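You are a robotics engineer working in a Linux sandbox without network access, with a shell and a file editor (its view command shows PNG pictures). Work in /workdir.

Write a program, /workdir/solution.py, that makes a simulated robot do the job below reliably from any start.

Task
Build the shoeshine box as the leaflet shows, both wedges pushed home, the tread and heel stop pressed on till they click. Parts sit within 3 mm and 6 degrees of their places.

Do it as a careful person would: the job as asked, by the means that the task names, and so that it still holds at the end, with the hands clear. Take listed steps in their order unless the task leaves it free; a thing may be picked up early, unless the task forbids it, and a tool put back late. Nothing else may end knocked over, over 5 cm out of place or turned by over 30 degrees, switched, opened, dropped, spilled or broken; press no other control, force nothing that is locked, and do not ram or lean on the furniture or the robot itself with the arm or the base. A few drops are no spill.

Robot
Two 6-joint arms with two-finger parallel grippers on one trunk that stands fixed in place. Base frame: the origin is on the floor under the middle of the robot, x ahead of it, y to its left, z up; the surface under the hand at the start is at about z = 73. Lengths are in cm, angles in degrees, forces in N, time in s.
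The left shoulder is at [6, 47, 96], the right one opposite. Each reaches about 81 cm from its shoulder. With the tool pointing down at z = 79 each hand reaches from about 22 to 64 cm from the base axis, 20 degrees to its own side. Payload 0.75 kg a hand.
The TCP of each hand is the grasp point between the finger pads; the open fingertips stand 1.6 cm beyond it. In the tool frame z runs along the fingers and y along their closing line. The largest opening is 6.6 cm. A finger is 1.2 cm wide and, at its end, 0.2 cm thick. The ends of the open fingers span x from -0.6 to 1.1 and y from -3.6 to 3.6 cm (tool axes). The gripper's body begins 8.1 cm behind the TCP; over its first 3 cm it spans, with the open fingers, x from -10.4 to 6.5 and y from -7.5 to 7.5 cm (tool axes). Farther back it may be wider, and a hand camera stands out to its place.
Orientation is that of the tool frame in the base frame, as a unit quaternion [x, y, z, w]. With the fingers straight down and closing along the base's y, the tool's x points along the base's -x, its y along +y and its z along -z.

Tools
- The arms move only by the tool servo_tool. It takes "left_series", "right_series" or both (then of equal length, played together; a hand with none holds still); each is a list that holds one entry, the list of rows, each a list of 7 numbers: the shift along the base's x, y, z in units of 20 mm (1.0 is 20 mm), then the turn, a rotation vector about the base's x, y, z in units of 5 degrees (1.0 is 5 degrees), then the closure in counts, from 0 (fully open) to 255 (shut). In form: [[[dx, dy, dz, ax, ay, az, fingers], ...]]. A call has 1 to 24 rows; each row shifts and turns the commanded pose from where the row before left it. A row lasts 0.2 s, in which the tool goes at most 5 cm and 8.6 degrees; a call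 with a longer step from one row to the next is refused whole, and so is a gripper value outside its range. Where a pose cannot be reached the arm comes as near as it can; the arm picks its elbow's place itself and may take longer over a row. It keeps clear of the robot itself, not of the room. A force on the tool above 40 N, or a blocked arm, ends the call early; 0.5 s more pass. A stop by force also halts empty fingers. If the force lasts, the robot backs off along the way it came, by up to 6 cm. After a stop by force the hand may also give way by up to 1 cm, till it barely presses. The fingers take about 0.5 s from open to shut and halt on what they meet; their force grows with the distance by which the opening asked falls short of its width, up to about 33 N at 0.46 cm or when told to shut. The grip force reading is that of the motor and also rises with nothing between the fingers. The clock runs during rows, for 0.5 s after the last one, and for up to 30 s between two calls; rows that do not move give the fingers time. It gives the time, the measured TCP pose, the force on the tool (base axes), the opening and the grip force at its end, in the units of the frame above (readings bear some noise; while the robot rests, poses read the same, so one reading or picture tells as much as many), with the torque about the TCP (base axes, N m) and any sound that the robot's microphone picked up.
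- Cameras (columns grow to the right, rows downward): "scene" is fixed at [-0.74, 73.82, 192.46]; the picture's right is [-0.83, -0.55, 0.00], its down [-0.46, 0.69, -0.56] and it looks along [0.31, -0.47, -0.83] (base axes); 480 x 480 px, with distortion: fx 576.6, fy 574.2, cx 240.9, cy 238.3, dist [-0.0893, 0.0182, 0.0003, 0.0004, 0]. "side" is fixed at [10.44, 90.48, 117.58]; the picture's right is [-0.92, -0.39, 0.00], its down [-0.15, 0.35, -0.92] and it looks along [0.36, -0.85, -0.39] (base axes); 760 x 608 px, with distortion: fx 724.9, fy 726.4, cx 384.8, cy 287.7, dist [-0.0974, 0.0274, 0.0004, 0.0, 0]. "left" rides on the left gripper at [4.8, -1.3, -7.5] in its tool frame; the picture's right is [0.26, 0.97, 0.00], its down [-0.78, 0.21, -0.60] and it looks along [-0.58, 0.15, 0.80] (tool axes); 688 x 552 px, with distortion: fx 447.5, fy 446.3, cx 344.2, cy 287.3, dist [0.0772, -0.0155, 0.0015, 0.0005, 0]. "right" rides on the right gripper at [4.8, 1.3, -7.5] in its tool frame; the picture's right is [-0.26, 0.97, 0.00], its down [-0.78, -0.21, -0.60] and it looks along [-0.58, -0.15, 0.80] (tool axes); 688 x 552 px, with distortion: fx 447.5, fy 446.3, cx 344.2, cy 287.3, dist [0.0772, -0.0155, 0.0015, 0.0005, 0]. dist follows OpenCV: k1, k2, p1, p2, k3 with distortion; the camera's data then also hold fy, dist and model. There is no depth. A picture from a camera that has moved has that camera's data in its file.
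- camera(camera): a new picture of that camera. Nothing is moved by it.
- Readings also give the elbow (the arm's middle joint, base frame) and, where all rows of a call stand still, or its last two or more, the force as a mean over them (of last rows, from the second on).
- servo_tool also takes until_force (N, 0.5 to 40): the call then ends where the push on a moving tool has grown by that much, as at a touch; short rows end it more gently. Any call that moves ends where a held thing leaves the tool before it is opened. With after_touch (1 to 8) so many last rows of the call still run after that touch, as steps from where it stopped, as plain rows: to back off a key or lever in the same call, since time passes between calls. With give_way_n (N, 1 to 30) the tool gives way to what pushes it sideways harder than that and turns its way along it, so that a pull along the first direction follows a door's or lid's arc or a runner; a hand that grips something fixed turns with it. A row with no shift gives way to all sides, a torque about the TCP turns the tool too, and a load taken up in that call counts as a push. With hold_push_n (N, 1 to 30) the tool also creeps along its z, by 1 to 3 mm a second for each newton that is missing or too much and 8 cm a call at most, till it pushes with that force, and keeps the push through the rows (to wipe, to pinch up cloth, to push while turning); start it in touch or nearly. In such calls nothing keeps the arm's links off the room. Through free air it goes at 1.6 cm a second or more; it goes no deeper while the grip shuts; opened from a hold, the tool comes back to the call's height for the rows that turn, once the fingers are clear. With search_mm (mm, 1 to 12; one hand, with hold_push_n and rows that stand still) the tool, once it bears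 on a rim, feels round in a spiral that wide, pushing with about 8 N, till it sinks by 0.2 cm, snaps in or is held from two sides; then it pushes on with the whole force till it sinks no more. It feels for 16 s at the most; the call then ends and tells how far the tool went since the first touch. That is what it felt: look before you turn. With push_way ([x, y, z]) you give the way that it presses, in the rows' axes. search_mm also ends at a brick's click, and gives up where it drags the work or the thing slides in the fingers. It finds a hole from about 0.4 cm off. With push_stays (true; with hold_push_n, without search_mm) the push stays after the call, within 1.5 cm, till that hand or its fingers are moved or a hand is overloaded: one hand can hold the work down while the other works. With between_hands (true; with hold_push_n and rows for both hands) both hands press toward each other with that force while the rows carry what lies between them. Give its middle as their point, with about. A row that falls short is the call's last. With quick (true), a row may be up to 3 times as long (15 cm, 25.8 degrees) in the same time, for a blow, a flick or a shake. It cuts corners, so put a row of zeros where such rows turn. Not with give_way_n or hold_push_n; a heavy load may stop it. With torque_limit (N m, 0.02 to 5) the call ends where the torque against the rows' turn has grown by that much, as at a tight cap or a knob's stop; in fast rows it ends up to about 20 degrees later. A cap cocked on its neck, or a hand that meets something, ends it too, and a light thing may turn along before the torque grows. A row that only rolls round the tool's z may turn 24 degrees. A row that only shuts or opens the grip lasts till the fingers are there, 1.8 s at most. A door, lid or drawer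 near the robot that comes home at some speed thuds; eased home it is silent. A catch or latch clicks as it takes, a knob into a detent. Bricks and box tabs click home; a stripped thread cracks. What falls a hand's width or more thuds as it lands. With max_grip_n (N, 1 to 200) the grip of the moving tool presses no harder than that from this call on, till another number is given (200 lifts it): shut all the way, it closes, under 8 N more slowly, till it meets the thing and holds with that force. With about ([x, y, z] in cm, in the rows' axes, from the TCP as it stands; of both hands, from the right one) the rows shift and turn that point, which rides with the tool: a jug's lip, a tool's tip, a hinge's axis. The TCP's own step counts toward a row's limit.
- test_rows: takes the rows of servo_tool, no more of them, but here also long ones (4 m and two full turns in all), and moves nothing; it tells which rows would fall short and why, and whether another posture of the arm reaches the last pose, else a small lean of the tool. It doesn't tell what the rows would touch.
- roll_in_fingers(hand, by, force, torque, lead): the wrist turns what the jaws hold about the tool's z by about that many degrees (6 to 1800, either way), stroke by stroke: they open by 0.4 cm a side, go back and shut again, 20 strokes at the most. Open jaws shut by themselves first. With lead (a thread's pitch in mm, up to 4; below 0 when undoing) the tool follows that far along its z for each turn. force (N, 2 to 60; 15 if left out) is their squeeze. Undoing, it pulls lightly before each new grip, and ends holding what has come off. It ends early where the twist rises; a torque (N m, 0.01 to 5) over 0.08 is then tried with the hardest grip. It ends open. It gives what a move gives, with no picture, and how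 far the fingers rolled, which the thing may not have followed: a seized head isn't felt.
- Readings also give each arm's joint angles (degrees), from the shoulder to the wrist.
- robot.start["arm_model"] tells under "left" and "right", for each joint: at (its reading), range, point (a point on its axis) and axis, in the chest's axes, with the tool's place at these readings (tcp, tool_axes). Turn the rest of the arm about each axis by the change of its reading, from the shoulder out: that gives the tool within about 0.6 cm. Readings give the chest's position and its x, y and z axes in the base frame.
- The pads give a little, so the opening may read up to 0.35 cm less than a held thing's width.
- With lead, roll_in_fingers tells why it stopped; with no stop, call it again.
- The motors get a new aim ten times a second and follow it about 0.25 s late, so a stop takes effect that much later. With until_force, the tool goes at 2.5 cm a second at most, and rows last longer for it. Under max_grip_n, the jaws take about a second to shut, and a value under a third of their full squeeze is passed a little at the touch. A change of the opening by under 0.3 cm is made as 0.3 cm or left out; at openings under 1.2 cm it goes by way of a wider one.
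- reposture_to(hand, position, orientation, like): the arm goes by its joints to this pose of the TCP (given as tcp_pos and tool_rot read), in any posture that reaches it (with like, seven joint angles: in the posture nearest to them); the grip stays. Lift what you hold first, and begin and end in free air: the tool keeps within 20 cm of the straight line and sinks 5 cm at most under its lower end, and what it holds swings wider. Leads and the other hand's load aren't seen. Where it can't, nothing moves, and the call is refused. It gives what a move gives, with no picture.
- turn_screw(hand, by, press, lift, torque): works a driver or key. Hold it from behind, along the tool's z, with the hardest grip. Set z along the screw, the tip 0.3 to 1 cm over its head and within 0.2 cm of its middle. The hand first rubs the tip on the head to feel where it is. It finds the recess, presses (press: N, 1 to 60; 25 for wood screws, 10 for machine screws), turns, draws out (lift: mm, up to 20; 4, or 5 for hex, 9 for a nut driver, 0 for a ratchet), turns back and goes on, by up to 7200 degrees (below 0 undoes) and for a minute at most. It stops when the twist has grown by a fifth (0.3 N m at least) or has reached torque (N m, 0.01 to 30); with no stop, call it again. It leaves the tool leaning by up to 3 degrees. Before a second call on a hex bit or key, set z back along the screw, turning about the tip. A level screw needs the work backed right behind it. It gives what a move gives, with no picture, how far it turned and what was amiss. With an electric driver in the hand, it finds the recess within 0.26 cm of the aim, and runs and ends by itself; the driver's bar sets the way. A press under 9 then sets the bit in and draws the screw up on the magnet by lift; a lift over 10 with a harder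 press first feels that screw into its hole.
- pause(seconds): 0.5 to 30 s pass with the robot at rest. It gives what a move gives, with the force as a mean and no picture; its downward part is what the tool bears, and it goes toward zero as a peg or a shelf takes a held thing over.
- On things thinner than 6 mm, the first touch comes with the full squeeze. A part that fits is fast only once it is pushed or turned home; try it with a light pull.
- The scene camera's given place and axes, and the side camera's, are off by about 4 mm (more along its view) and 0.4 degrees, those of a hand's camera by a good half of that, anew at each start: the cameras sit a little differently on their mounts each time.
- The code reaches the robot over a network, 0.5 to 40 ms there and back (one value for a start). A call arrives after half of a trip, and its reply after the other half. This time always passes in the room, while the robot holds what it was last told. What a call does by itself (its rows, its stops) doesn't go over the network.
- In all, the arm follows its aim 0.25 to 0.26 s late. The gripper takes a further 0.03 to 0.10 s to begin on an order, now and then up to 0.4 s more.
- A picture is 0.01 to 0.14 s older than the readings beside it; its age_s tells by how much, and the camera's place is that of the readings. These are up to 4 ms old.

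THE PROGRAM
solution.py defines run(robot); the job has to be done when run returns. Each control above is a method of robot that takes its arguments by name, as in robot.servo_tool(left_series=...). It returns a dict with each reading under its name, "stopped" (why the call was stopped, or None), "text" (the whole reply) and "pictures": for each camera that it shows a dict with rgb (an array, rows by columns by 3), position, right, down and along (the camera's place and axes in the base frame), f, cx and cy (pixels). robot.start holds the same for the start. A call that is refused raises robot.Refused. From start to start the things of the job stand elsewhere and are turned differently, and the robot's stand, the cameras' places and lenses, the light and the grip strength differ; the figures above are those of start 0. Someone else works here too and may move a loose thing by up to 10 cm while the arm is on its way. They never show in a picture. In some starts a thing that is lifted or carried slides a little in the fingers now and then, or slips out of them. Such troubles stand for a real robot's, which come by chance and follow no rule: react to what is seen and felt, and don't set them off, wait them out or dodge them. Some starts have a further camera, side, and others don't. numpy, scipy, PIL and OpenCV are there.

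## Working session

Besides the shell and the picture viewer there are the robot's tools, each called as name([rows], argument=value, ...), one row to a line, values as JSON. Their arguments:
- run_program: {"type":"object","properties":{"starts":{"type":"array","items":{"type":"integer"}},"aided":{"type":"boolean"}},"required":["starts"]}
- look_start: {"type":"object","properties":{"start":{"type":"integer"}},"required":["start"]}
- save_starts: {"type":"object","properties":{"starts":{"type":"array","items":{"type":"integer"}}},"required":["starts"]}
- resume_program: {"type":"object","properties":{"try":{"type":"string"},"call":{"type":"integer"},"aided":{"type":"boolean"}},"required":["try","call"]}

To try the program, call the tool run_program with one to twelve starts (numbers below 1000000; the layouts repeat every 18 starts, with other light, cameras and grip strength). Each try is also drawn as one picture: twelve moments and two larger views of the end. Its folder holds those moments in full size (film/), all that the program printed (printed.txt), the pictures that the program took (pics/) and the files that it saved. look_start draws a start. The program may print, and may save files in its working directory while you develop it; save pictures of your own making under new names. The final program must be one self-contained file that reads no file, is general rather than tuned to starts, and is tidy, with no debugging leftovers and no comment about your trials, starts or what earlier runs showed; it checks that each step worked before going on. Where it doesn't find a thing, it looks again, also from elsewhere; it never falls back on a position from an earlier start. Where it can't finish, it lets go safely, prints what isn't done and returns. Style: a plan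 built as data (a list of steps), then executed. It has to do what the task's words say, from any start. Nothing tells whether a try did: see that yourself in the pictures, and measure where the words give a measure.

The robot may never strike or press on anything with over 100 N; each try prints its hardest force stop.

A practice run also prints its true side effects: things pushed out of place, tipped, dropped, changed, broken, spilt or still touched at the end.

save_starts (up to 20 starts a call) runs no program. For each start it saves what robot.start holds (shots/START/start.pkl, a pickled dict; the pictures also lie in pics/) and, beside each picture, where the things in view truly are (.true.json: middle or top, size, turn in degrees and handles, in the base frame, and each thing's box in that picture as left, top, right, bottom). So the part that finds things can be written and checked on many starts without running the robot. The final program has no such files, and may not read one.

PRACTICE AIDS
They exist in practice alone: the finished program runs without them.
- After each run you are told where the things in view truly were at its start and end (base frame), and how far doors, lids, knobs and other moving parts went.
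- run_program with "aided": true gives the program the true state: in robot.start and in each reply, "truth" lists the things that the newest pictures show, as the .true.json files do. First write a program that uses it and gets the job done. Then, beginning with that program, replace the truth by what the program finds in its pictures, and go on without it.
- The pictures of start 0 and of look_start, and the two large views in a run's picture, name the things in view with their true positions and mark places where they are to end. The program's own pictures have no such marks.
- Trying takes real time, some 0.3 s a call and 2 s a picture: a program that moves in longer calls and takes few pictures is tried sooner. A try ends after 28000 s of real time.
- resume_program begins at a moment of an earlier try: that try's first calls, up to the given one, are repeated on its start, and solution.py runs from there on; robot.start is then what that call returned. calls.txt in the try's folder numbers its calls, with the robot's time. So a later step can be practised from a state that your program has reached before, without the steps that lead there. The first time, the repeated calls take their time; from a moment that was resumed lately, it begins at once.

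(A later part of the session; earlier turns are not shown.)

```bash
cd /workdir; ls; wc src/*; cat dev/b.sh; cat /tmp/ed.py; ls /tmp/*.py /tmp/*.sh
```

```text
dev
pics
runs
shots
solution.py
src
start0
   173    918   6963 src/00_geometry.py
   192   1354  10431 src/10_parts.py
    68    479   3493 src/15_body.py
   378   2466  20167 src/20_vision.py
   351   2454  19640 src/25_finding.py
   161    799   7126 src/30_motion.py
   308   2166  16296 src/40_planning.py
   310   1692  15556 src/50_workshop.py
   240   1595  12578 src/55_making_room.py
   432   2570  21331 src/60_assembly.py
    97    532   4606 src/65_pressing.py
    78    240   2390 src/70_plan.py
  2788  17265 140577 total
# usage: b.sh "python statements for /tmp/opt.py"
cd /workdir; echo -e "$1" > /tmp/opt.py; python dev/build.py dev/logw.py dev/hooks.py dev/main.py /tmp/opt.py
def sub(f,a,b,c=1):
    import glob
    f=glob.glob('/workdir/src/'+f+'*')[0] if '/' not in f else f
    s=open(f).read(); assert a in s,(f,a); open(f,'w').write(s.replace(a,b) if c==0 else s.replace(a,b,c))

def block(f,start,end,new):
    import glob
    f=glob.glob('/workdir/src/'+f+'*')[0]; s=open(f).read(); a=s.index(start); b=s.index(end,a) if end else len(s)
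    open(f,'w').write(s[:a]+new+s[b:])
/tmp/_all.py
/tmp/cal.py
/tmp/col.py
/tmp/design.py
/tmp/det.py
/tmp/det2.py
/tmp/dry.py
/tmp/dryall.sh
/tmp/e1.py
/tmp/e2.py
/tmp/e3.py
/tmp/ed.py
/tmp/fit1.py
/tmp/fit2.py
/tmp/fit3.py
/tmp/fit4.py
/tmp/g1.py
/tmp/gm.py
/tmp/id1.py
/tmp/id2.py
/tmp/id3.py
/tmp/l2.py
/tmp/lay.py
/tmp/ls.py
/tmp/maps.py
/tmp/moves.py
/tmp/opt.py
/tmp/p.py
/tmp/p1.py
/tmp/p2.py
/tmp/p3.py
/tmp/probe.py
/tmp/r2.py
/tmp/r3.py
/tmp/rect.py
/tmp/reg.py
/tmp/reg2.py
/tmp/s3.py
/tmp/s4.py
/tmp/site.py
/tmp/slide.py
/tmp/sur.py
/tmp/t.py
/tmp/t1.py
/tmp/t2.py
/tmp/t3.py
/tmp/t4.py
/tmp/t5.py
/tmp/t6.py
/tmp/t7.py
/tmp/t8.py
```

```bash
cd /workdir; cat src/55*
```

```text
# ---------------------------------------------------------------- moving loose parts about

EASY_ENOUGH = 16
PUT_DOWN = {HEEL: [(90, 0), (112, 2), (180, 0)], PILLAR: [(0, 0), (90, 5)], TREAD: [(0, 3)],
            END: [(0, 4), (90, 8)], SIDE: [(0, 0), (90, 8)], DIVIDER: [(0, 0), (90, 8)]}


def transfer_costs(shop, arm, kind, pose, shifts, things, choices=None):
    """For each grasp, the cost of holding a part in a pose, and the twin of that pose in which it is least."""
    poses = pose @ kind.twins
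    costs = hold_costs(shop.scene, arm, choices or GRASPS[kind], poses, shifts, things)
    return costs.min(0), poses[costs.argmin(0)]


@dataclass
class Transfer:
    """A way to move a part: the poses in which the grasp takes it and gives it."""
    cost: float = np.inf
    arm: Arm = None
    grasp: Grasp = None
    start: np.ndarray = None
    end: np.ndarray = None


def best_transfer(shop, part, pose, shifts, around=None):
    """The cheapest way to bring a part to a pose, with these things around."""
    kind, best = part.kind, Transfer()
    around = shop.scene.but(part) if around is None else around
    legs = ((part.pose, [LIFT * Z], around + [part]), (pose, shifts, around + [Thing(kind, pose)]))
    for arm in shop.arms:
        rough = sum(transfer_costs(shop, arm, kind, p, s, None)[0] for p, s, _ in legs) + [g.cost for g in GRASPS[kind]]
        choices = [GRASPS[kind][k] for k in np.argsort(rough)[:2400 // len(kind.twins)] if rough[k] < best.cost]
        if choices:
            (taking, starts), (giving, ends) = (transfer_costs(shop, arm, kind, *leg, choices) for leg in legs)
            costs = taking + giving + [grasp.cost for grasp in choices]
            g = costs.argmin()
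            if costs[g] < best.cost:
                best = Transfer(costs[g], arm, choices[g], starts[g], ends[g])
    return best


def pick_up(shop, part, transfer, pose):
    """Takes a part, and names its pose so that the transfer ends with it in this pose."""
    part.pose = transfer.start
    note(" grasp", transfer.arm.side, part.kind.name, transfer.cost, transfer.grasp.width, (transfer.start @ transfer.grasp.pose)[:3, 2], (transfer.end @ transfer.grasp.pose)[:3, 2], transfer.arm.solve(transfer.end @ transfer.grasp.pose))
    shop.take(transfer.arm, part, transfer.grasp)
    twin = inverse(transfer.end) @ pose
    part.pose, transfer.arm.grasp = part.pose @ twin, transfer.arm.grasp @ twin


def gap_between(things, others):
    skin = np.vstack([thing.skin for thing in things])
    return min((other.distance(skin).min() for other in others), default=np.inf)


def free_places(shop, part):
    """Poses in which a part can be put down safely and out of the way, and a cost for each."""
    kind, random, count = part.kind, np.random.default_rng(0), 12000
    others = shop.scene.but(part) + [ghost for ghost in shop.reserved if ghost.kind is not kind]
    rolls, dislike = random.choice(PUT_DOWN.get(kind, [(0, 0)]), count).T
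    rests = {roll: kind.resting(turn(X, roll)) for roll in set(rolls)}
    yaws = np.where(np.arange(count) % 2, random.uniform(0, 360, count), 90 * random.integers(0, 4, count))
    poses = at(*random.uniform((23, -50), (62, 45), (count, 2)).T, 0, yaws) @ np.array([rests[roll] for roll in rolls])
    points = carry(poses, np.vstack([kind.skin[::len(kind.skin) // 20 + 1], kind.hull[::len(kind.hull) // 24 + 1]]))
    gap, surroundings = table_plan(others)(points).min(1), shop.scene.surroundings
    kept = np.flatnonzero((gap > 1.3) & (table_plan([], surroundings.top)(points).min(1) > 0.3))[:500]
    kept = kept[surroundings.distance(points[kept]).min(1) > 1]
    stands = [Thing(kind, tray.pose @ at(-4.5, -4, 2.4, yaw)) for tray in shop.scene.of(TRAY) if kind is TREAD
              for yaw in (0, 20, 70, 90, 110, 160)]
    own = [thing.pose for thing in stands + shop.reserved if thing.kind is kind
           and gap_between([thing], [other for other in others if other.kind is not TRAY]) > 0.7]
    return (np.vstack([poses[kept], np.reshape(own, (-1, 4, 4))]),
            np.r_[dislike[kept] + 1.2 * np.maximum(4 - gap[kept], 0), np.zeros(len(own))])


def rough_costs(shop, kind, places, leg):
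    """For each place, about what it costs to move a part between there and the pose of a leg."""
    totals = [np.full(len(places), np.inf)]
    for arm in shop.arms:
        costs = transfer_costs(shop, arm, kind, *leg)[0] + [grasp.cost for grasp in GRASPS[kind]]
        kept = [g for g in np.argsort(costs)[:70] if np.isfinite(costs[g])]
        for twin in kind.twins[::len(kind.twins) // 8 + 1] if kept and len(places) else ():
            held = hold_costs(shop.scene, arm, [GRASPS[kind][g] for g in kept], places @ twin, [])
            totals.append((held + costs[kept]).min(1))
    return np.min(totals, 0)


def best_stop(shop, part, pose, shifts, then):
    """The best place to put a part down, such that it can be brought from there to a pose with things then around.

    Returns the whole cost, the transfer to that place, and the place.
    """
    kind, (places, cramped) = part.kind, free_places(shop, part)
    rough = (cramped + rough_costs(shop, kind, places, (part.pose, [LIFT * Z], shop.scene.things))
             + np.minimum(rough_costs(shop, kind, places, (pose, shifts, then)), 40))
    best = (np.inf, None, None)
    for _ in range(min(len(places), 24)):
        k = rough.argmin()
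        if not rough[k] < best[0] - 1:
            break
        first = best_transfer(shop, part, places[k], [3 * Z])
        if first.arm:
            second = best_transfer(shop, Thing(kind, places[k]), pose, shifts, then)
            best = min(best, (cramped[k] + first.cost + min(second.cost, 40), first, places[k]), key=lambda b: b[0])
        rough += 3 * (np.abs(places - places[k])[:, :3].max((1, 2)) < 1.2)
        rough[k] = np.inf
    return best


def put_away(shop, arm):
    """Sets down what an arm holds, on the best free place that it reaches with the grasp that it has."""
    part, scene = arm.held, shop.scene
    places, cramped = free_places(shop, part)
    poses, cramped = (places[:, None] @ part.kind.twins).reshape(-1, 4, 4), np.repeat(cramped, len(part.kind.twins))
    held = [arm.hold]
    costs = hold_costs(scene, arm, held, poses, [])[:, 0] + cramped + np.linalg.norm(poses[:, :3, 3] - part.middle, axis=1) / 10
    some = np.argsort(costs)[:100]
    costs = costs[some] + hold_costs(scene, arm, held, poses[some], [], scene.but(part))[:, 0]
    if np.isinf(costs.min(initial=np.inf)):
        raise Trouble(f"there is no place to put the {part.kind.name} down")
    shop.set_down(arm, poses[some[costs.argmin()]])


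def empty_hands(shop, but=None):
    for arm in shop.arms:
        if arm.held and arm is not but:
            put_away(shop, arm)


def first_touch(part, point, way):
    line = point - np.arange(part.kind.reach, 0, -0.05)[:, None] * way
    return line[np.argmax(part.distance(line) < 0.05)]


def best_rake(shop, part):
    """The best way to slide a part into the open, by a push from behind or with the fingertips on top of it.

    Returns the arm, its pose at the touch, the way it comes, the shift, and the small parts that are in the way.
    """
    small = [other for other in shop.loose(*SMALL_KINDS) if other is not part and other not in lying_on(shop, part)]
    solid, firm = shop.scene.but(part, *small, *lying_on(shop, part)), table_plan([], shop.scene.surroundings.top)
    across = part.pose[:3, 1] if abs(part.pose[2, 1]) < 0.7 else part.pose[:3, 2]
    ways = [unit(across * (s, s, 0)) for s in (1, -1)] if part.kind.reach > 5 else turn(Z, np.arange(0, 360, 30)) @ X
    options, best = [], (np.inf,)
    for way, far in itertools.product(ways, (1.5, 2.2, 3, 4.5, 6, 9, 13)):
        moved = [Thing(part.kind, shifted(part.pose, way * far * k / 3)) for k in (1, 2, 3)]
        if gap_between(moved, solid) > min(0.5, gap_between([part], solid) - 0.1) and firm(moved[-1].middle) > min(2, firm(part.middle) - 0.4):
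            hit = [other for other in small if gap_between(moved, [other]) < min(0.5, gap_between([part], [other]) - 0.1)]
            short = Thing(part.kind, shifted(part.pose, way * (far - 0.6)))
            after = max(taking_cost(shop, there, solid + [other for other in small if other not in hit]) for there in (short, moved[-1]))
            options.append((after + far / 3 + 4 * len(hit), way, far, hit))
    for cost, way, far, hit in sorted(options, key=lambda option: option[0]):
        touches = [(first_touch(part, np.r_[part.middle[:2], part.skin[:, 2].min() + 0.6], way), way, 0)]
        if part.kind.reach > 5 and np.ptp(part.skin[:, 2]) < 2:
            touches.append((first_touch(part, part.middle, -Z), -Z, 5))
        for arm, (point, coming, dislike) in itertools.product(shop.arms, touches):
            if cost + dislike < best[0]:
                poke, pose = best_poke(shop.scene, arm, part, point, coming, way * far)
                best = min(best, (cost + dislike + poke, arm, pose, coming, way * far, hit), key=lambda option: option[0])
    return best[1:]


def rake(shop, part, arm, pose, coming, shift):
    note(" rake", part.kind.name, arm.side, coming, shift)
    rig, start, riders = shop.rig, shifted(pose, -1.2 * coming), lying_on(shop, part)
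    pressed = shifted(pose, 0.3 * coming * Z)
    rig.grip(arm, 0)
    shop.travel(arm, backed(start))
    rig.settle(arm, start, within=(0.2, 0.2, 0.12), step=0.7)
    rig.follow(arm, np.vstack([rig.line(arm, pressed, 0.3), rig.line(arm, shifted(pressed, shift), 0.3, pressed)]), dwell=2)
    note("  raked", twist_to(shifted(pressed, shift), arm.tool), rig.reply[arm.side + "_wrist_force"])
    rig.slide(arm, shifted(arm.tool, -0.9 * coming), 0.4)
    rig.slide(arm, backed(arm.tool), 0.8)
    for thing in [part, *riders]:
        thing.pose = shifted(thing.pose, shift)
    shop.inspect(part, 5)


def lying_on(shop, thing):
    return [other for other in shop.loose() if other is not thing and other.middle[2] > thing.middle[2] + 0.2
            and gap_between([other], [thing]) < 0.3]


def taking_cost(shop, part, around):
    return min(transfer_costs(shop, arm, part.kind, part.pose, [LIFT * Z], around + [part])[0].min() for arm in shop.arms)


def hindrance(shop, part, waiting):
    """A loose neighbour that keeps the hands from a part, if there is one."""
    near = [other for other in shop.loose(*SMALL_KINDS, FOOTREST, BRIDGE)
            if other not in (part, *waiting) and gap_between([other], [part]) < 8]
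    near.sort(key=lambda other: gap_between([other], [part]) + other.kind.reach / 5)
    now = min(taking_cost(shop, part, shop.scene.but(part)), 30)
    for gone in [[other] for other in near] + [near]:
        if gone and taking_cost(shop, part, shop.scene.but(part, *gone)) < now - 1:
            return gone[0]
    return None


def loosen(shop, part, waiting=()):
    """Makes one move that helps the hands to get at a part: takes a neighbour away, or rakes the part out."""
    neighbour = hindrance(shop, part, waiting)
    push = None if neighbour and neighbour.kind.reach <= part.kind.reach else best_rake(shop, part)
    if push and not push[-1]:
        rake(shop, part, *push[:-1])
    elif push or neighbour:
        move_aside(shop, push[-1][0] if push else neighbour, (*waiting, part))
    else:
        raise Trouble(f"no hand gets at the {part.kind.name}")


def bring_within_reach(shop, part, pose, shifts, then=None, waiting=()):
    """Uncovers a part and moves it about till one grasp can bring it to a pose. Returns that transfer.

    Given the things that will stand around then, the part is only put in a good place for that.
    """
    if part in waiting:
        raise Trouble(f"the {part.kind.name} is hemmed in")
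    for other in lying_on(shop, part):
        move_aside(shop, other, (*waiting, part))
    shop.inspect(part)
    for _ in range(7):
        direct = Transfer() if then else best_transfer(shop, part, pose, shifts)
        if direct.cost < EASY_ENOUGH:
            return direct
        cost, transfer, place = best_stop(shop, part, pose, shifts, then or shop.scene.but(part))
        note(" direct", direct.cost, "stop", cost, place is not None and place[:3, 3])
        if direct.cost < cost + 4:
            return direct
        if not transfer:
            loosen(shop, part, waiting)
            continue
        pick_up(shop, part, transfer, place)
        shop.set_down(transfer.arm, place)
        shop.inspect(part, 3)
        if then:
            return None
    raise Trouble(f"no grasp takes the {part.kind.name} where it has to go")
```

```bash
cd /workdir; cat src/40*
```

```text
# ---------------------------------------------------------------- ways to hold the parts

PAD = np.array([0.22, 0.0, 0.8])
TIP_CORNERS = np.array([(-0.35, 0, TIP), (0.8, 0, TIP)])
LEANS = np.arange(-60, 61, 7.5)


@dataclass
class Grasp:
    pose: np.ndarray
    width: float
    opening: float
    cost: float


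def pointing(way, closing, pad, lowest=None):
    """The tool pose with its pads' middle at a point, or raised from there till its fingertips end at a height."""
    way = unit(way - (way @ closing) * closing)
    pose = frame(np.c_[np.cross(closing, way), closing, way], pad)
    pose[:3, 3] -= pose[:3, :3] @ PAD
    if lowest is not None:
        pose[2, 3] += lowest - carry(pose, TIP_CORNERS)[:, 2].min()
    return pose


def grasps(closing, width, pads, lowest=None, leans=LEANS, gap=0.8, cost=0.0):
    """Grasps across one width at each pad point (x, y, z, cost), with every lean and both ways round."""
    return [Grasp(pointing(turn(closing, lean) @ -Z, sign * closing, pad[:3], lowest), width,
                  min(width + 2 * gap, WIDEST), cost + pad[3])
            for pad in pads for lean in leans for sign in (1, -1)]


def spaced(offsets, height, cost_per_cm):
    return [(x, 0, height, abs(x) * cost_per_cm) for x in offsets]


def nipping(closing, width, middle, depth, cost=0.0):
    """Grasps from all round that end with the fingertips a little beyond a point."""
    choices = grasps(closing, width, [(*middle, 0)], leans=np.arange(-180, 180, 7.5), cost=cost)
    return [Grasp(g.pose @ at(z=PAD[2] - TIP + depth), g.width, g.opening, g.cost) for g in choices]


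def laid_over(height, choices):
    """Grasps that are given for a part as it lies on its side, with its origin so high over the table."""
    return [replace(grasp, pose=frame(turn(X, -90)) @ at(z=-height) @ grasp.pose) for grasp in choices]


def by_strips(width, middle, along, gap):
    """Grasps for a board that lies flat, across the strip between a notch and its end."""
    return grasps(X, width, [(x, -along, 0, 0) for x in (-middle, middle)], 0.1, LEANS[1:-1], gap, 6)


GRASPS = {
    END: grasps(X, 3.0, [(0, 0, 15.6, 0)]) + grasps(Y, 1.2, [(0, 0, 14.4, 0), (0, 0, 11.5, 0.5)])
    + laid_over(0.6, by_strips(1.3, 7.35, 5.4, 0.2) + grasps(X, 3.0, [(0, -15.2, 0, 0)], 0.1, cost=12)),
    SIDE: grasps(Y, 0.9, spaced((0, -1.5, 1.5, -6.5, 6.5), 5.4, 0.4))
    + grasps(Y, 0.9, spaced((0, -6.5, 6.5), 6.15, 0.4), gap=0.45, cost=2) + laid_over(0.45, by_strips(1.84, 13.08, 1.8, 0.35)),
    DIVIDER: grasps(Y, 0.9, spaced((0, -2, 2, -3.5, 3.5), 5.4, 0.3)) + laid_over(0.45, by_strips(1.3, 7.35, 1.8, 0.2)),
    BRIDGE: grasps(Y, 5.5, spaced((0, -1.5, 1.5, -3, 3), 0, 1), lowest=0.3),
    WEDGE: grasps(Y, 1.0, [(-2.3, 0, 0, 0), (-0.8, 0, 0, 0)], lowest=0.2)
    + grasps(X, 5.6, [(0, 0, 0, 0)], lowest=0.15, leans=LEANS[4:-4], cost=4)
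    + nipping(X, 5.6, (0, 0, 0.4), 0.0, 12),
    PILLAR: nipping(Y, 3.0, (0, 0, 2.2), 0.9) + nipping(Y, 3.0, (0, 0, 2.9), 0.7, 1),
    FOOTREST: grasps(Y, 4.0, [(-1.0, 0, 0, 0)], lowest=0.18),
    TREAD: grasps(Y, 4.4, [(0, 0, 0, 0)], lowest=0.1) + grasps(Y, 4.4, [(0, 0, 0, 0)], lowest=0.3, gap=0.4, cost=3)
    + grasps(X, 6.2, [(0, 0, 0, 0)], lowest=0.1, cost=5) + nipping(X, 6.2, (0, 0, 0.35), 0.5, 12),
    HEEL: nipping(X, 4.0, (0, 0, 0.8), 0.3) + nipping(X, 4.0, (0, 0, 0.85), 0.0, 2) + nipping(Y, 1.4, (0, 0, 0.7), 0.45, 1)
    + laid_over(0.7, grasps(Y, 1.4, [(0, -0.7, 0, 0)], 0.3, LEANS[6:-6], cost=5)),
}
STRIP_GRASPS = [grasp for tilt in (0, -12, 12) for grasp in grasps(
    turn(Y, tilt) @ X, 1.84, [(x, y, 0, abs(y) / 4) for x in (-13.08, 13.08) for y in (0, -2, 2)],
    0.55, LEANS[2:-2:2], 0.35, abs(tilt) / 4)]


# ---------------------------------------------------------------- room to move

PARK = np.array([-5, -25, 110, 0, 90, 0.0])
EASY_LOW, EASY_HIGH = np.array([-100, -50, 58, -90, 35, -150]), np.array([100, 45, 130, 90, 105, 150])
HARD_LOW, HARD_HIGH = np.array([-120, -75, 30, -150, 14, -168]), np.array([120, 64, 152, 150, 119, 168])
FAR, SHUNNED = 4.0, 25
LOW_SPOTS = np.array([(-0.35, 0, TIP, 0.04), (0.8, 0, TIP, 0.04), (5.5, 0, -8.0, 1.85), (-9.6, 0, -11.2, 3.25)])
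POKES = np.array([turn(Z, a) @ turn(Y, 180 - lean) @ turn(Z, roll)
                  for lean in (0, 15, 30, 45) for a in range(0, 360, 20 if lean else 360) for roll in range(0, 360, 20)])


def strain(q):
    """How near joint angles come to the arm's limits: 0 when easy, endless when beyond them."""
    over = np.maximum((EASY_LOW - q) / (EASY_LOW - HARD_LOW), (q - EASY_HIGH) / (HARD_HIGH - EASY_HIGH)).clip(0)
    return np.where((over <= 1).all(-1), 4 * (over ** 2).sum(-1), np.inf)


def placed(poses, balls):
    centres = carry(poses, balls[..., :3])
    return np.concatenate([centres, np.broadcast_to(balls[..., 3:], centres.shape[:-1] + (1,))], -1)


def specks(points):
    return np.c_[points, np.zeros(len(points))]


def ball_gap(balls, others):
    gaps = np.linalg.norm(balls[..., None, :3] - others[:, :3], axis=-1) - balls[..., None, 3] - others[:, 3]
    return gaps.min((-1, -2))


def gap_to_base(arm, balls):
    level = np.linalg.norm((balls[..., :3] - arm.linkage.shoulder)[..., :2], axis=-1) - 8.5
    return (np.hypot(level.clip(0), (balls[..., 2] - 97).clip(0)) + level.clip(None, 0) - balls[..., 3]).min(-1)


def crowding(arm, q, opening):
    """How far the hand, where the robot takes it to be, comes into the room that the robot keeps round its body."""
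    hand = placed(arm.nominal.forward(q), hand_balls(arm.side, opening))
    fingers = hand[..., :-len(HAND_BALLS), :3]
    slab = STAND.distance(fingers.reshape(-1, 3)).reshape(fingers.shape[:-1]).min(-1)
    return np.maximum(0.9 - slab, (3.5 - gap_to_base(arm, hand)) / 3).clip(0)


class Scene:
    """The things that have been found, whatever else stands about, and the tool poses that have led to trouble."""

    def __init__(self):
        self.things, self.surroundings, self.shunned = [], None, []

    def of(self, *kinds):
        return [thing for thing in self.things if thing.kind in kinds]

    def but(self, *things):
        return [thing for thing in self.things if thing not in things]

    def gaps(self, balls, things):
        """For each set of balls, the least gap to the things, the surroundings, the robot's stand and the table."""
        centres, radii = balls[..., :3].reshape(-1, 3), balls[..., 3].ravel()
        gap = np.minimum(centres[:, 2] - radii - TABLE, FAR)
        low, high = centres.min(0) - radii.max() - FAR, centres.max(0) + radii.max() + FAR
        for thing in [STAND, *things]:
            if (thing.middle + thing.kind.reach > low).all() and (thing.middle - thing.kind.reach < high).all():
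                local = carry(inverse(thing.pose), centres)
                near = (np.abs(local - thing.kind.middle) - thing.kind.half).max(1) - radii < gap
                gap[near] = np.minimum(gap[near], thing.kind.distance(local[near]) - radii[near])
        if self.surroundings is not None:
            gap = np.minimum(gap, self.surroundings.distance(centres) - radii)
        return gap.reshape(balls.shape[:-1]).min(-1)

    def room(self, arm, path, opening, things, load=None):
        """The gap round an arm, and round a load given as balls in the tool frame, at each of a path's postures."""
        tools = arm.linkage.forward(path)
        hand = placed(tools, hand_balls(arm.side, opening))
        parts = [hand, link_balls(arm.linkage, path)] + ([] if load is None else [placed(tools, load)])
        return np.minimum(self.gaps(np.concatenate(parts, -2), things), gap_to_base(arm, hand))


def bulk(arm, q):
    """Balls that take in a whole arm, with its fingers and what they hold, for keeping the arms apart."""
    extra = [(0, 0, -4.5, 5.5), (0, 0, -0.5, 4)]
    if arm.held:
        skin = carry(arm.grasp, arm.held.kind.skin)
        extra += [(*point, 2) for point in skin[np.unique(np.round(skin / 3), axis=0, return_index=True)[1]]]
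    hand = np.vstack([HAND_BALLS * (1, SIDES[arm.side], 1, 1), extra])
    return np.concatenate([placed(arm.linkage.forward(q), hand), link_balls(arm.linkage, q)], -2)


def stepped(arm, stops, pace=1.0):
    """A path that runs through joint angles in short steps."""
    pieces = []
    for start, end in zip(stops, stops[1:]):
        far = apart(*arm.linkage.forward(np.array([start, end])))[0]
        pieces.append(np.linspace(start, end, int(max(np.abs(end - start).max() / 4.5, far / 2.2) / pace) + 2)[1:])
    return np.vstack(pieces)


def way_out(arm, q, gaps, random):
    """Postures that lead from a cramped one up into the open, each step where there is most room."""
    stops = [q]
    while len(stops) < 16 and gaps(stops[-1][None]).min() < 2.5:
        tool = arm.linkage.forward(stops[-1])
        twists = random.normal((0, 0, 0.6, 0, 0, 0), (0.6, 0.6, 0.4, 1.5, 1.5, 1.5), (40, 6))
        near = arm.solve(motions(twists, tool[:3, 3]) @ tool)
        kept = np.isfinite(strain(near))
        if not kept.any():
            break
        room = -np.log(np.exp(-gaps(near[kept])).sum(1))
        stops.append(near[kept][np.argmax(room + 0.4 * twists[kept, 2] - strain(near[kept]) / 8)])
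    return stops


def route(scene, arm, goal, other):
    """A path of joint angles to the goal that keeps clear of all things and of the other arm, or None."""
    things, random = scene.but(arm.held, other.held), np.random.default_rng(0)
    load = specks(carry(arm.grasp, arm.held.kind.skin)) if arm.held else None
    opening, obstacle = max(arm.opening, WIDEST * (1 - arm.closure / 255)), bulk(other, other.q)

    def gaps(path):
        return np.c_[scene.room(arm, path, opening, things, load), ball_gap(bulk(arm, path), obstacle) - 1.5]

    def over(ends):
        """The simplest way from one posture to another that gains room on leaving them."""
        tools, end_gaps = arm.linkage.forward(ends), gaps(ends)

        def free(path):
            if not np.isfinite(strain(path[1:-1])).all() and np.isfinite(strain(ends)).all():
                return False
            far = np.linalg.norm(arm.linkage.forward(path)[:, None, :3, 3] - tools[:, :3, 3], axis=-1)
            needed = np.minimum((end_gaps - 0.3 + 0.15 * far[..., None]).min(1), 1.8)
            return all((gaps(path[k::4]) >= needed[k::4]).all() for k in range(min(4, len(path))))

        def raised(k, lift, pull):
            inward = unit((arm.linkage.shoulder - tools[k, :3, 3]) * (1, 1, 0))
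            return arm.solve(shifted(tools[k], lift * Z + pull * inward))

        ways = [[]] + [[raised(0, a, a / 3), raised(1, b, b / 3)] for a, b in
                       ((3, 3), (7, 1), (1, 7), (7, 7), (13, 2), (2, 13), (13, 7), (7, 13), (13, 13), (20, 7), (7, 20))]
        for _ in range(80):
            middle = ends.mean(0) + random.normal((0, -14, 0, 0, 0, 0), (14, 12, 14, 12, 12, 12))
            first, last = (raised(k, random.uniform(0, 12), random.uniform(0, 8)) for k in (0, 1))
            ways.append([first, middle, last])
        paths = (stepped(arm, [ends[0], *way, ends[1]]) for way in ways if np.isfinite(way).all())
        return next((path for path in paths if free(path)), None)

    path = over(np.array([arm.q, goal]))
    if path is not None:
        return path
    first, last = (np.array(way_out(arm, q, gaps, random)) for q in (arm.q, goal))
    if all((gaps(stops) >= np.minimum(gaps(stops[:1]) - 0.05, 0.4)).all() for stops in (first, last)):
        path = over(np.array([first[-1], last[-1]]))
    if path is not None:
        return np.vstack([stepped(arm, [arm.q, *first], 0.5), path, stepped(arm, [last[-1], *last[::-1]], 0.5)])
    return None


def backed(tool, far=4.5):
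    """Where the tool stands before it takes hold, and after it has let go."""
    return frame(place=far * unit(Z - tool[..., :3, 2])) @ tool


def hold_costs(scene, arm, choices, poses, shifts, things=None):
    """The cost of each grasp on a thing at each pose, if the hand must also pass the shifts and back away.

    Without things, only the arm's reach counts.
    """
    tools = poses[:, None] @ np.array([grasp.pose for grasp in choices])
    stops = np.stack([tools, backed(tools, 2), backed(tools), *(shifted(tools, shift) for shift in shifts)])
    q = arm.solve(stops)
    lean, roll = np.degrees(np.arccos(np.clip(-tools[..., 2, 2], -1, 1))), np.abs(tools[..., 2, 1])
    cost = strain(q).max(0) + (lean / 40) ** 2 + np.where(roll < 0.65, 6 * roll, np.inf)
    cost[(lean > 75) | ((tools[..., 2, :3] @ LOW_SPOTS[:, :3].T - LOW_SPOTS[:, 3]).min(-1) + tools[..., 2, 3] < TABLE)] = np.inf
    for tool in scene.shunned:
        alike = np.abs((stops * tool)[..., 1:3].sum(-2)).min(-1) > 0.96
        cost += SHUNNED * (alike & (np.abs(stops - tool)[..., 3].max(-1) < 1.5)).any(0)
    if things is not None and np.isfinite(cost).any():
        open_to = np.broadcast_to([grasp.opening for grasp in choices], cost.shape)
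        kept = np.isfinite(cost)
        gap = np.min([scene.room(arm, stop[kept], open_to[kept], things) for stop in q], 0)
        cost[kept] += np.where(gap > 0.04, 12 * np.maximum(0.35 - gap, 0), np.inf) + 10 * crowding(arm, q[0][kept], open_to[kept])
    return cost


def best_poke(scene, arm, part, point, way, shift, obstacle=None):
    """The cost and the pose with which shut fingertips best come along a way to touch a part at a point, and shift it."""
    corners = carry(frame(POKES), [(x, y, 0) for x in (-0.57, 0.57) for y in (-0.2, 0.2)])
    ahead = corners @ way
    share = np.exp((ahead - ahead.max(1, keepdims=True)) / 0.08)
    touch = (corners * share[..., None]).sum(1) / share.sum(1)[:, None] * (1, 1, 0)
    touch += (ahead.max(1) - touch @ way)[:, None] * way
    poses = frame(POKES, point - POKES @ (PAD[0], 0, TIP) - touch)
    starts, ends = shifted(poses, -1.2 * way), shifted(poses, shift)
    q = arm.solve(np.stack([backed(starts), starts, ends, backed(ends)]))
    costs = (strain(q).max(0) + 6 * (1 - POKES[..., 2] @ unit(0.7 * way - Z)) + np.abs(q[1] - arm.q).max(1) / 150
             + 4 * np.abs(POKES[..., 2, 0] * way[2]))
    order = np.argsort(costs)[:np.isfinite(costs).sum()]
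    for some in np.array_split(order, len(order) // 50 + 1) if len(order) else ():
        gap = np.minimum(scene.room(arm, q[:2, some], 0.0, scene.things), scene.room(arm, q[2:, some], 0.0, scene.but(part))).min(0)
        if obstacle is not None:
            gap = np.minimum(gap, ball_gap(bulk(arm, q[:, some]), obstacle).min(0) - 1)
        if gap.max() > 0.15:
            total = costs[some] + np.where(gap > 0.15, 12 * np.maximum(0.35 - gap, 0), np.inf) + 10 * crowding(arm, q[1, some], 0.0)
            return total.min(), poses[some[total.argmin()]]
    return np.inf, None


def vantages(scene, arm, obstacle, point, distances):
    """Postures, clear of all things, from which the arm's camera sees a point between and beyond its fingers."""
    grid = np.array(list(itertools.product(range(0, 360, 20), (12, 27, 43, 60, 78), distances, range(0, 360, 30))), float)
    sight = turn(Z, grid[:, 0]) @ turn(Y, 90 + grid[:, 1]) @ turn(Z, grid[:, 3])
    eye = frame(sight, point - grid[:, 2:3] * sight[..., 2])
    q = arm.solve(eye @ inverse(frame(turn(Y, -24), (4.8, 1.3 * arm.linkage.sign, -7.5))))
    cost = strain(q) + np.abs(q - arm.q).max(1) / 150
    q, cost = q.reshape(-1, 12, 6), np.nan_to_num(cost, nan=np.inf, posinf=np.inf).reshape(-1, 12)
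    order = np.argsort(cost, 1)[:, :2]
    q, cost = np.take_along_axis(q, order[..., None], 1), np.take_along_axis(cost, order, 1)
    kept = cost < 4
    if kept.any():
        kept[kept] = ((scene.room(arm, q[kept], WIDEST, scene.things) > 2) & (crowding(arm, q[kept], WIDEST) == 0)
                      & (ball_gap(bulk(arm, q[kept]), obstacle) > 3.5))
    kept[:, 1] &= ~kept[:, 0]
    return q[kept], cost[kept]


def telling(view, thing, things, pivot):
    """How much a view tells of a thing's pose about a pivot, as an information matrix."""
    points, ways, weight = outline(view, thing, things, 40)
    sight = points - view.eye
    pull = unit(np.cross(ways, sight)) * view.matrix[0, 0] / np.linalg.norm(sight, axis=1, keepdims=True)
    twists = np.c_[pull, np.cross(points - pivot, pull) / 6]
    weight = weight / (1 + (np.linalg.norm(points - pivot, axis=1) / 8) ** 2)
    return (twists.T * weight) @ twists / 4
```

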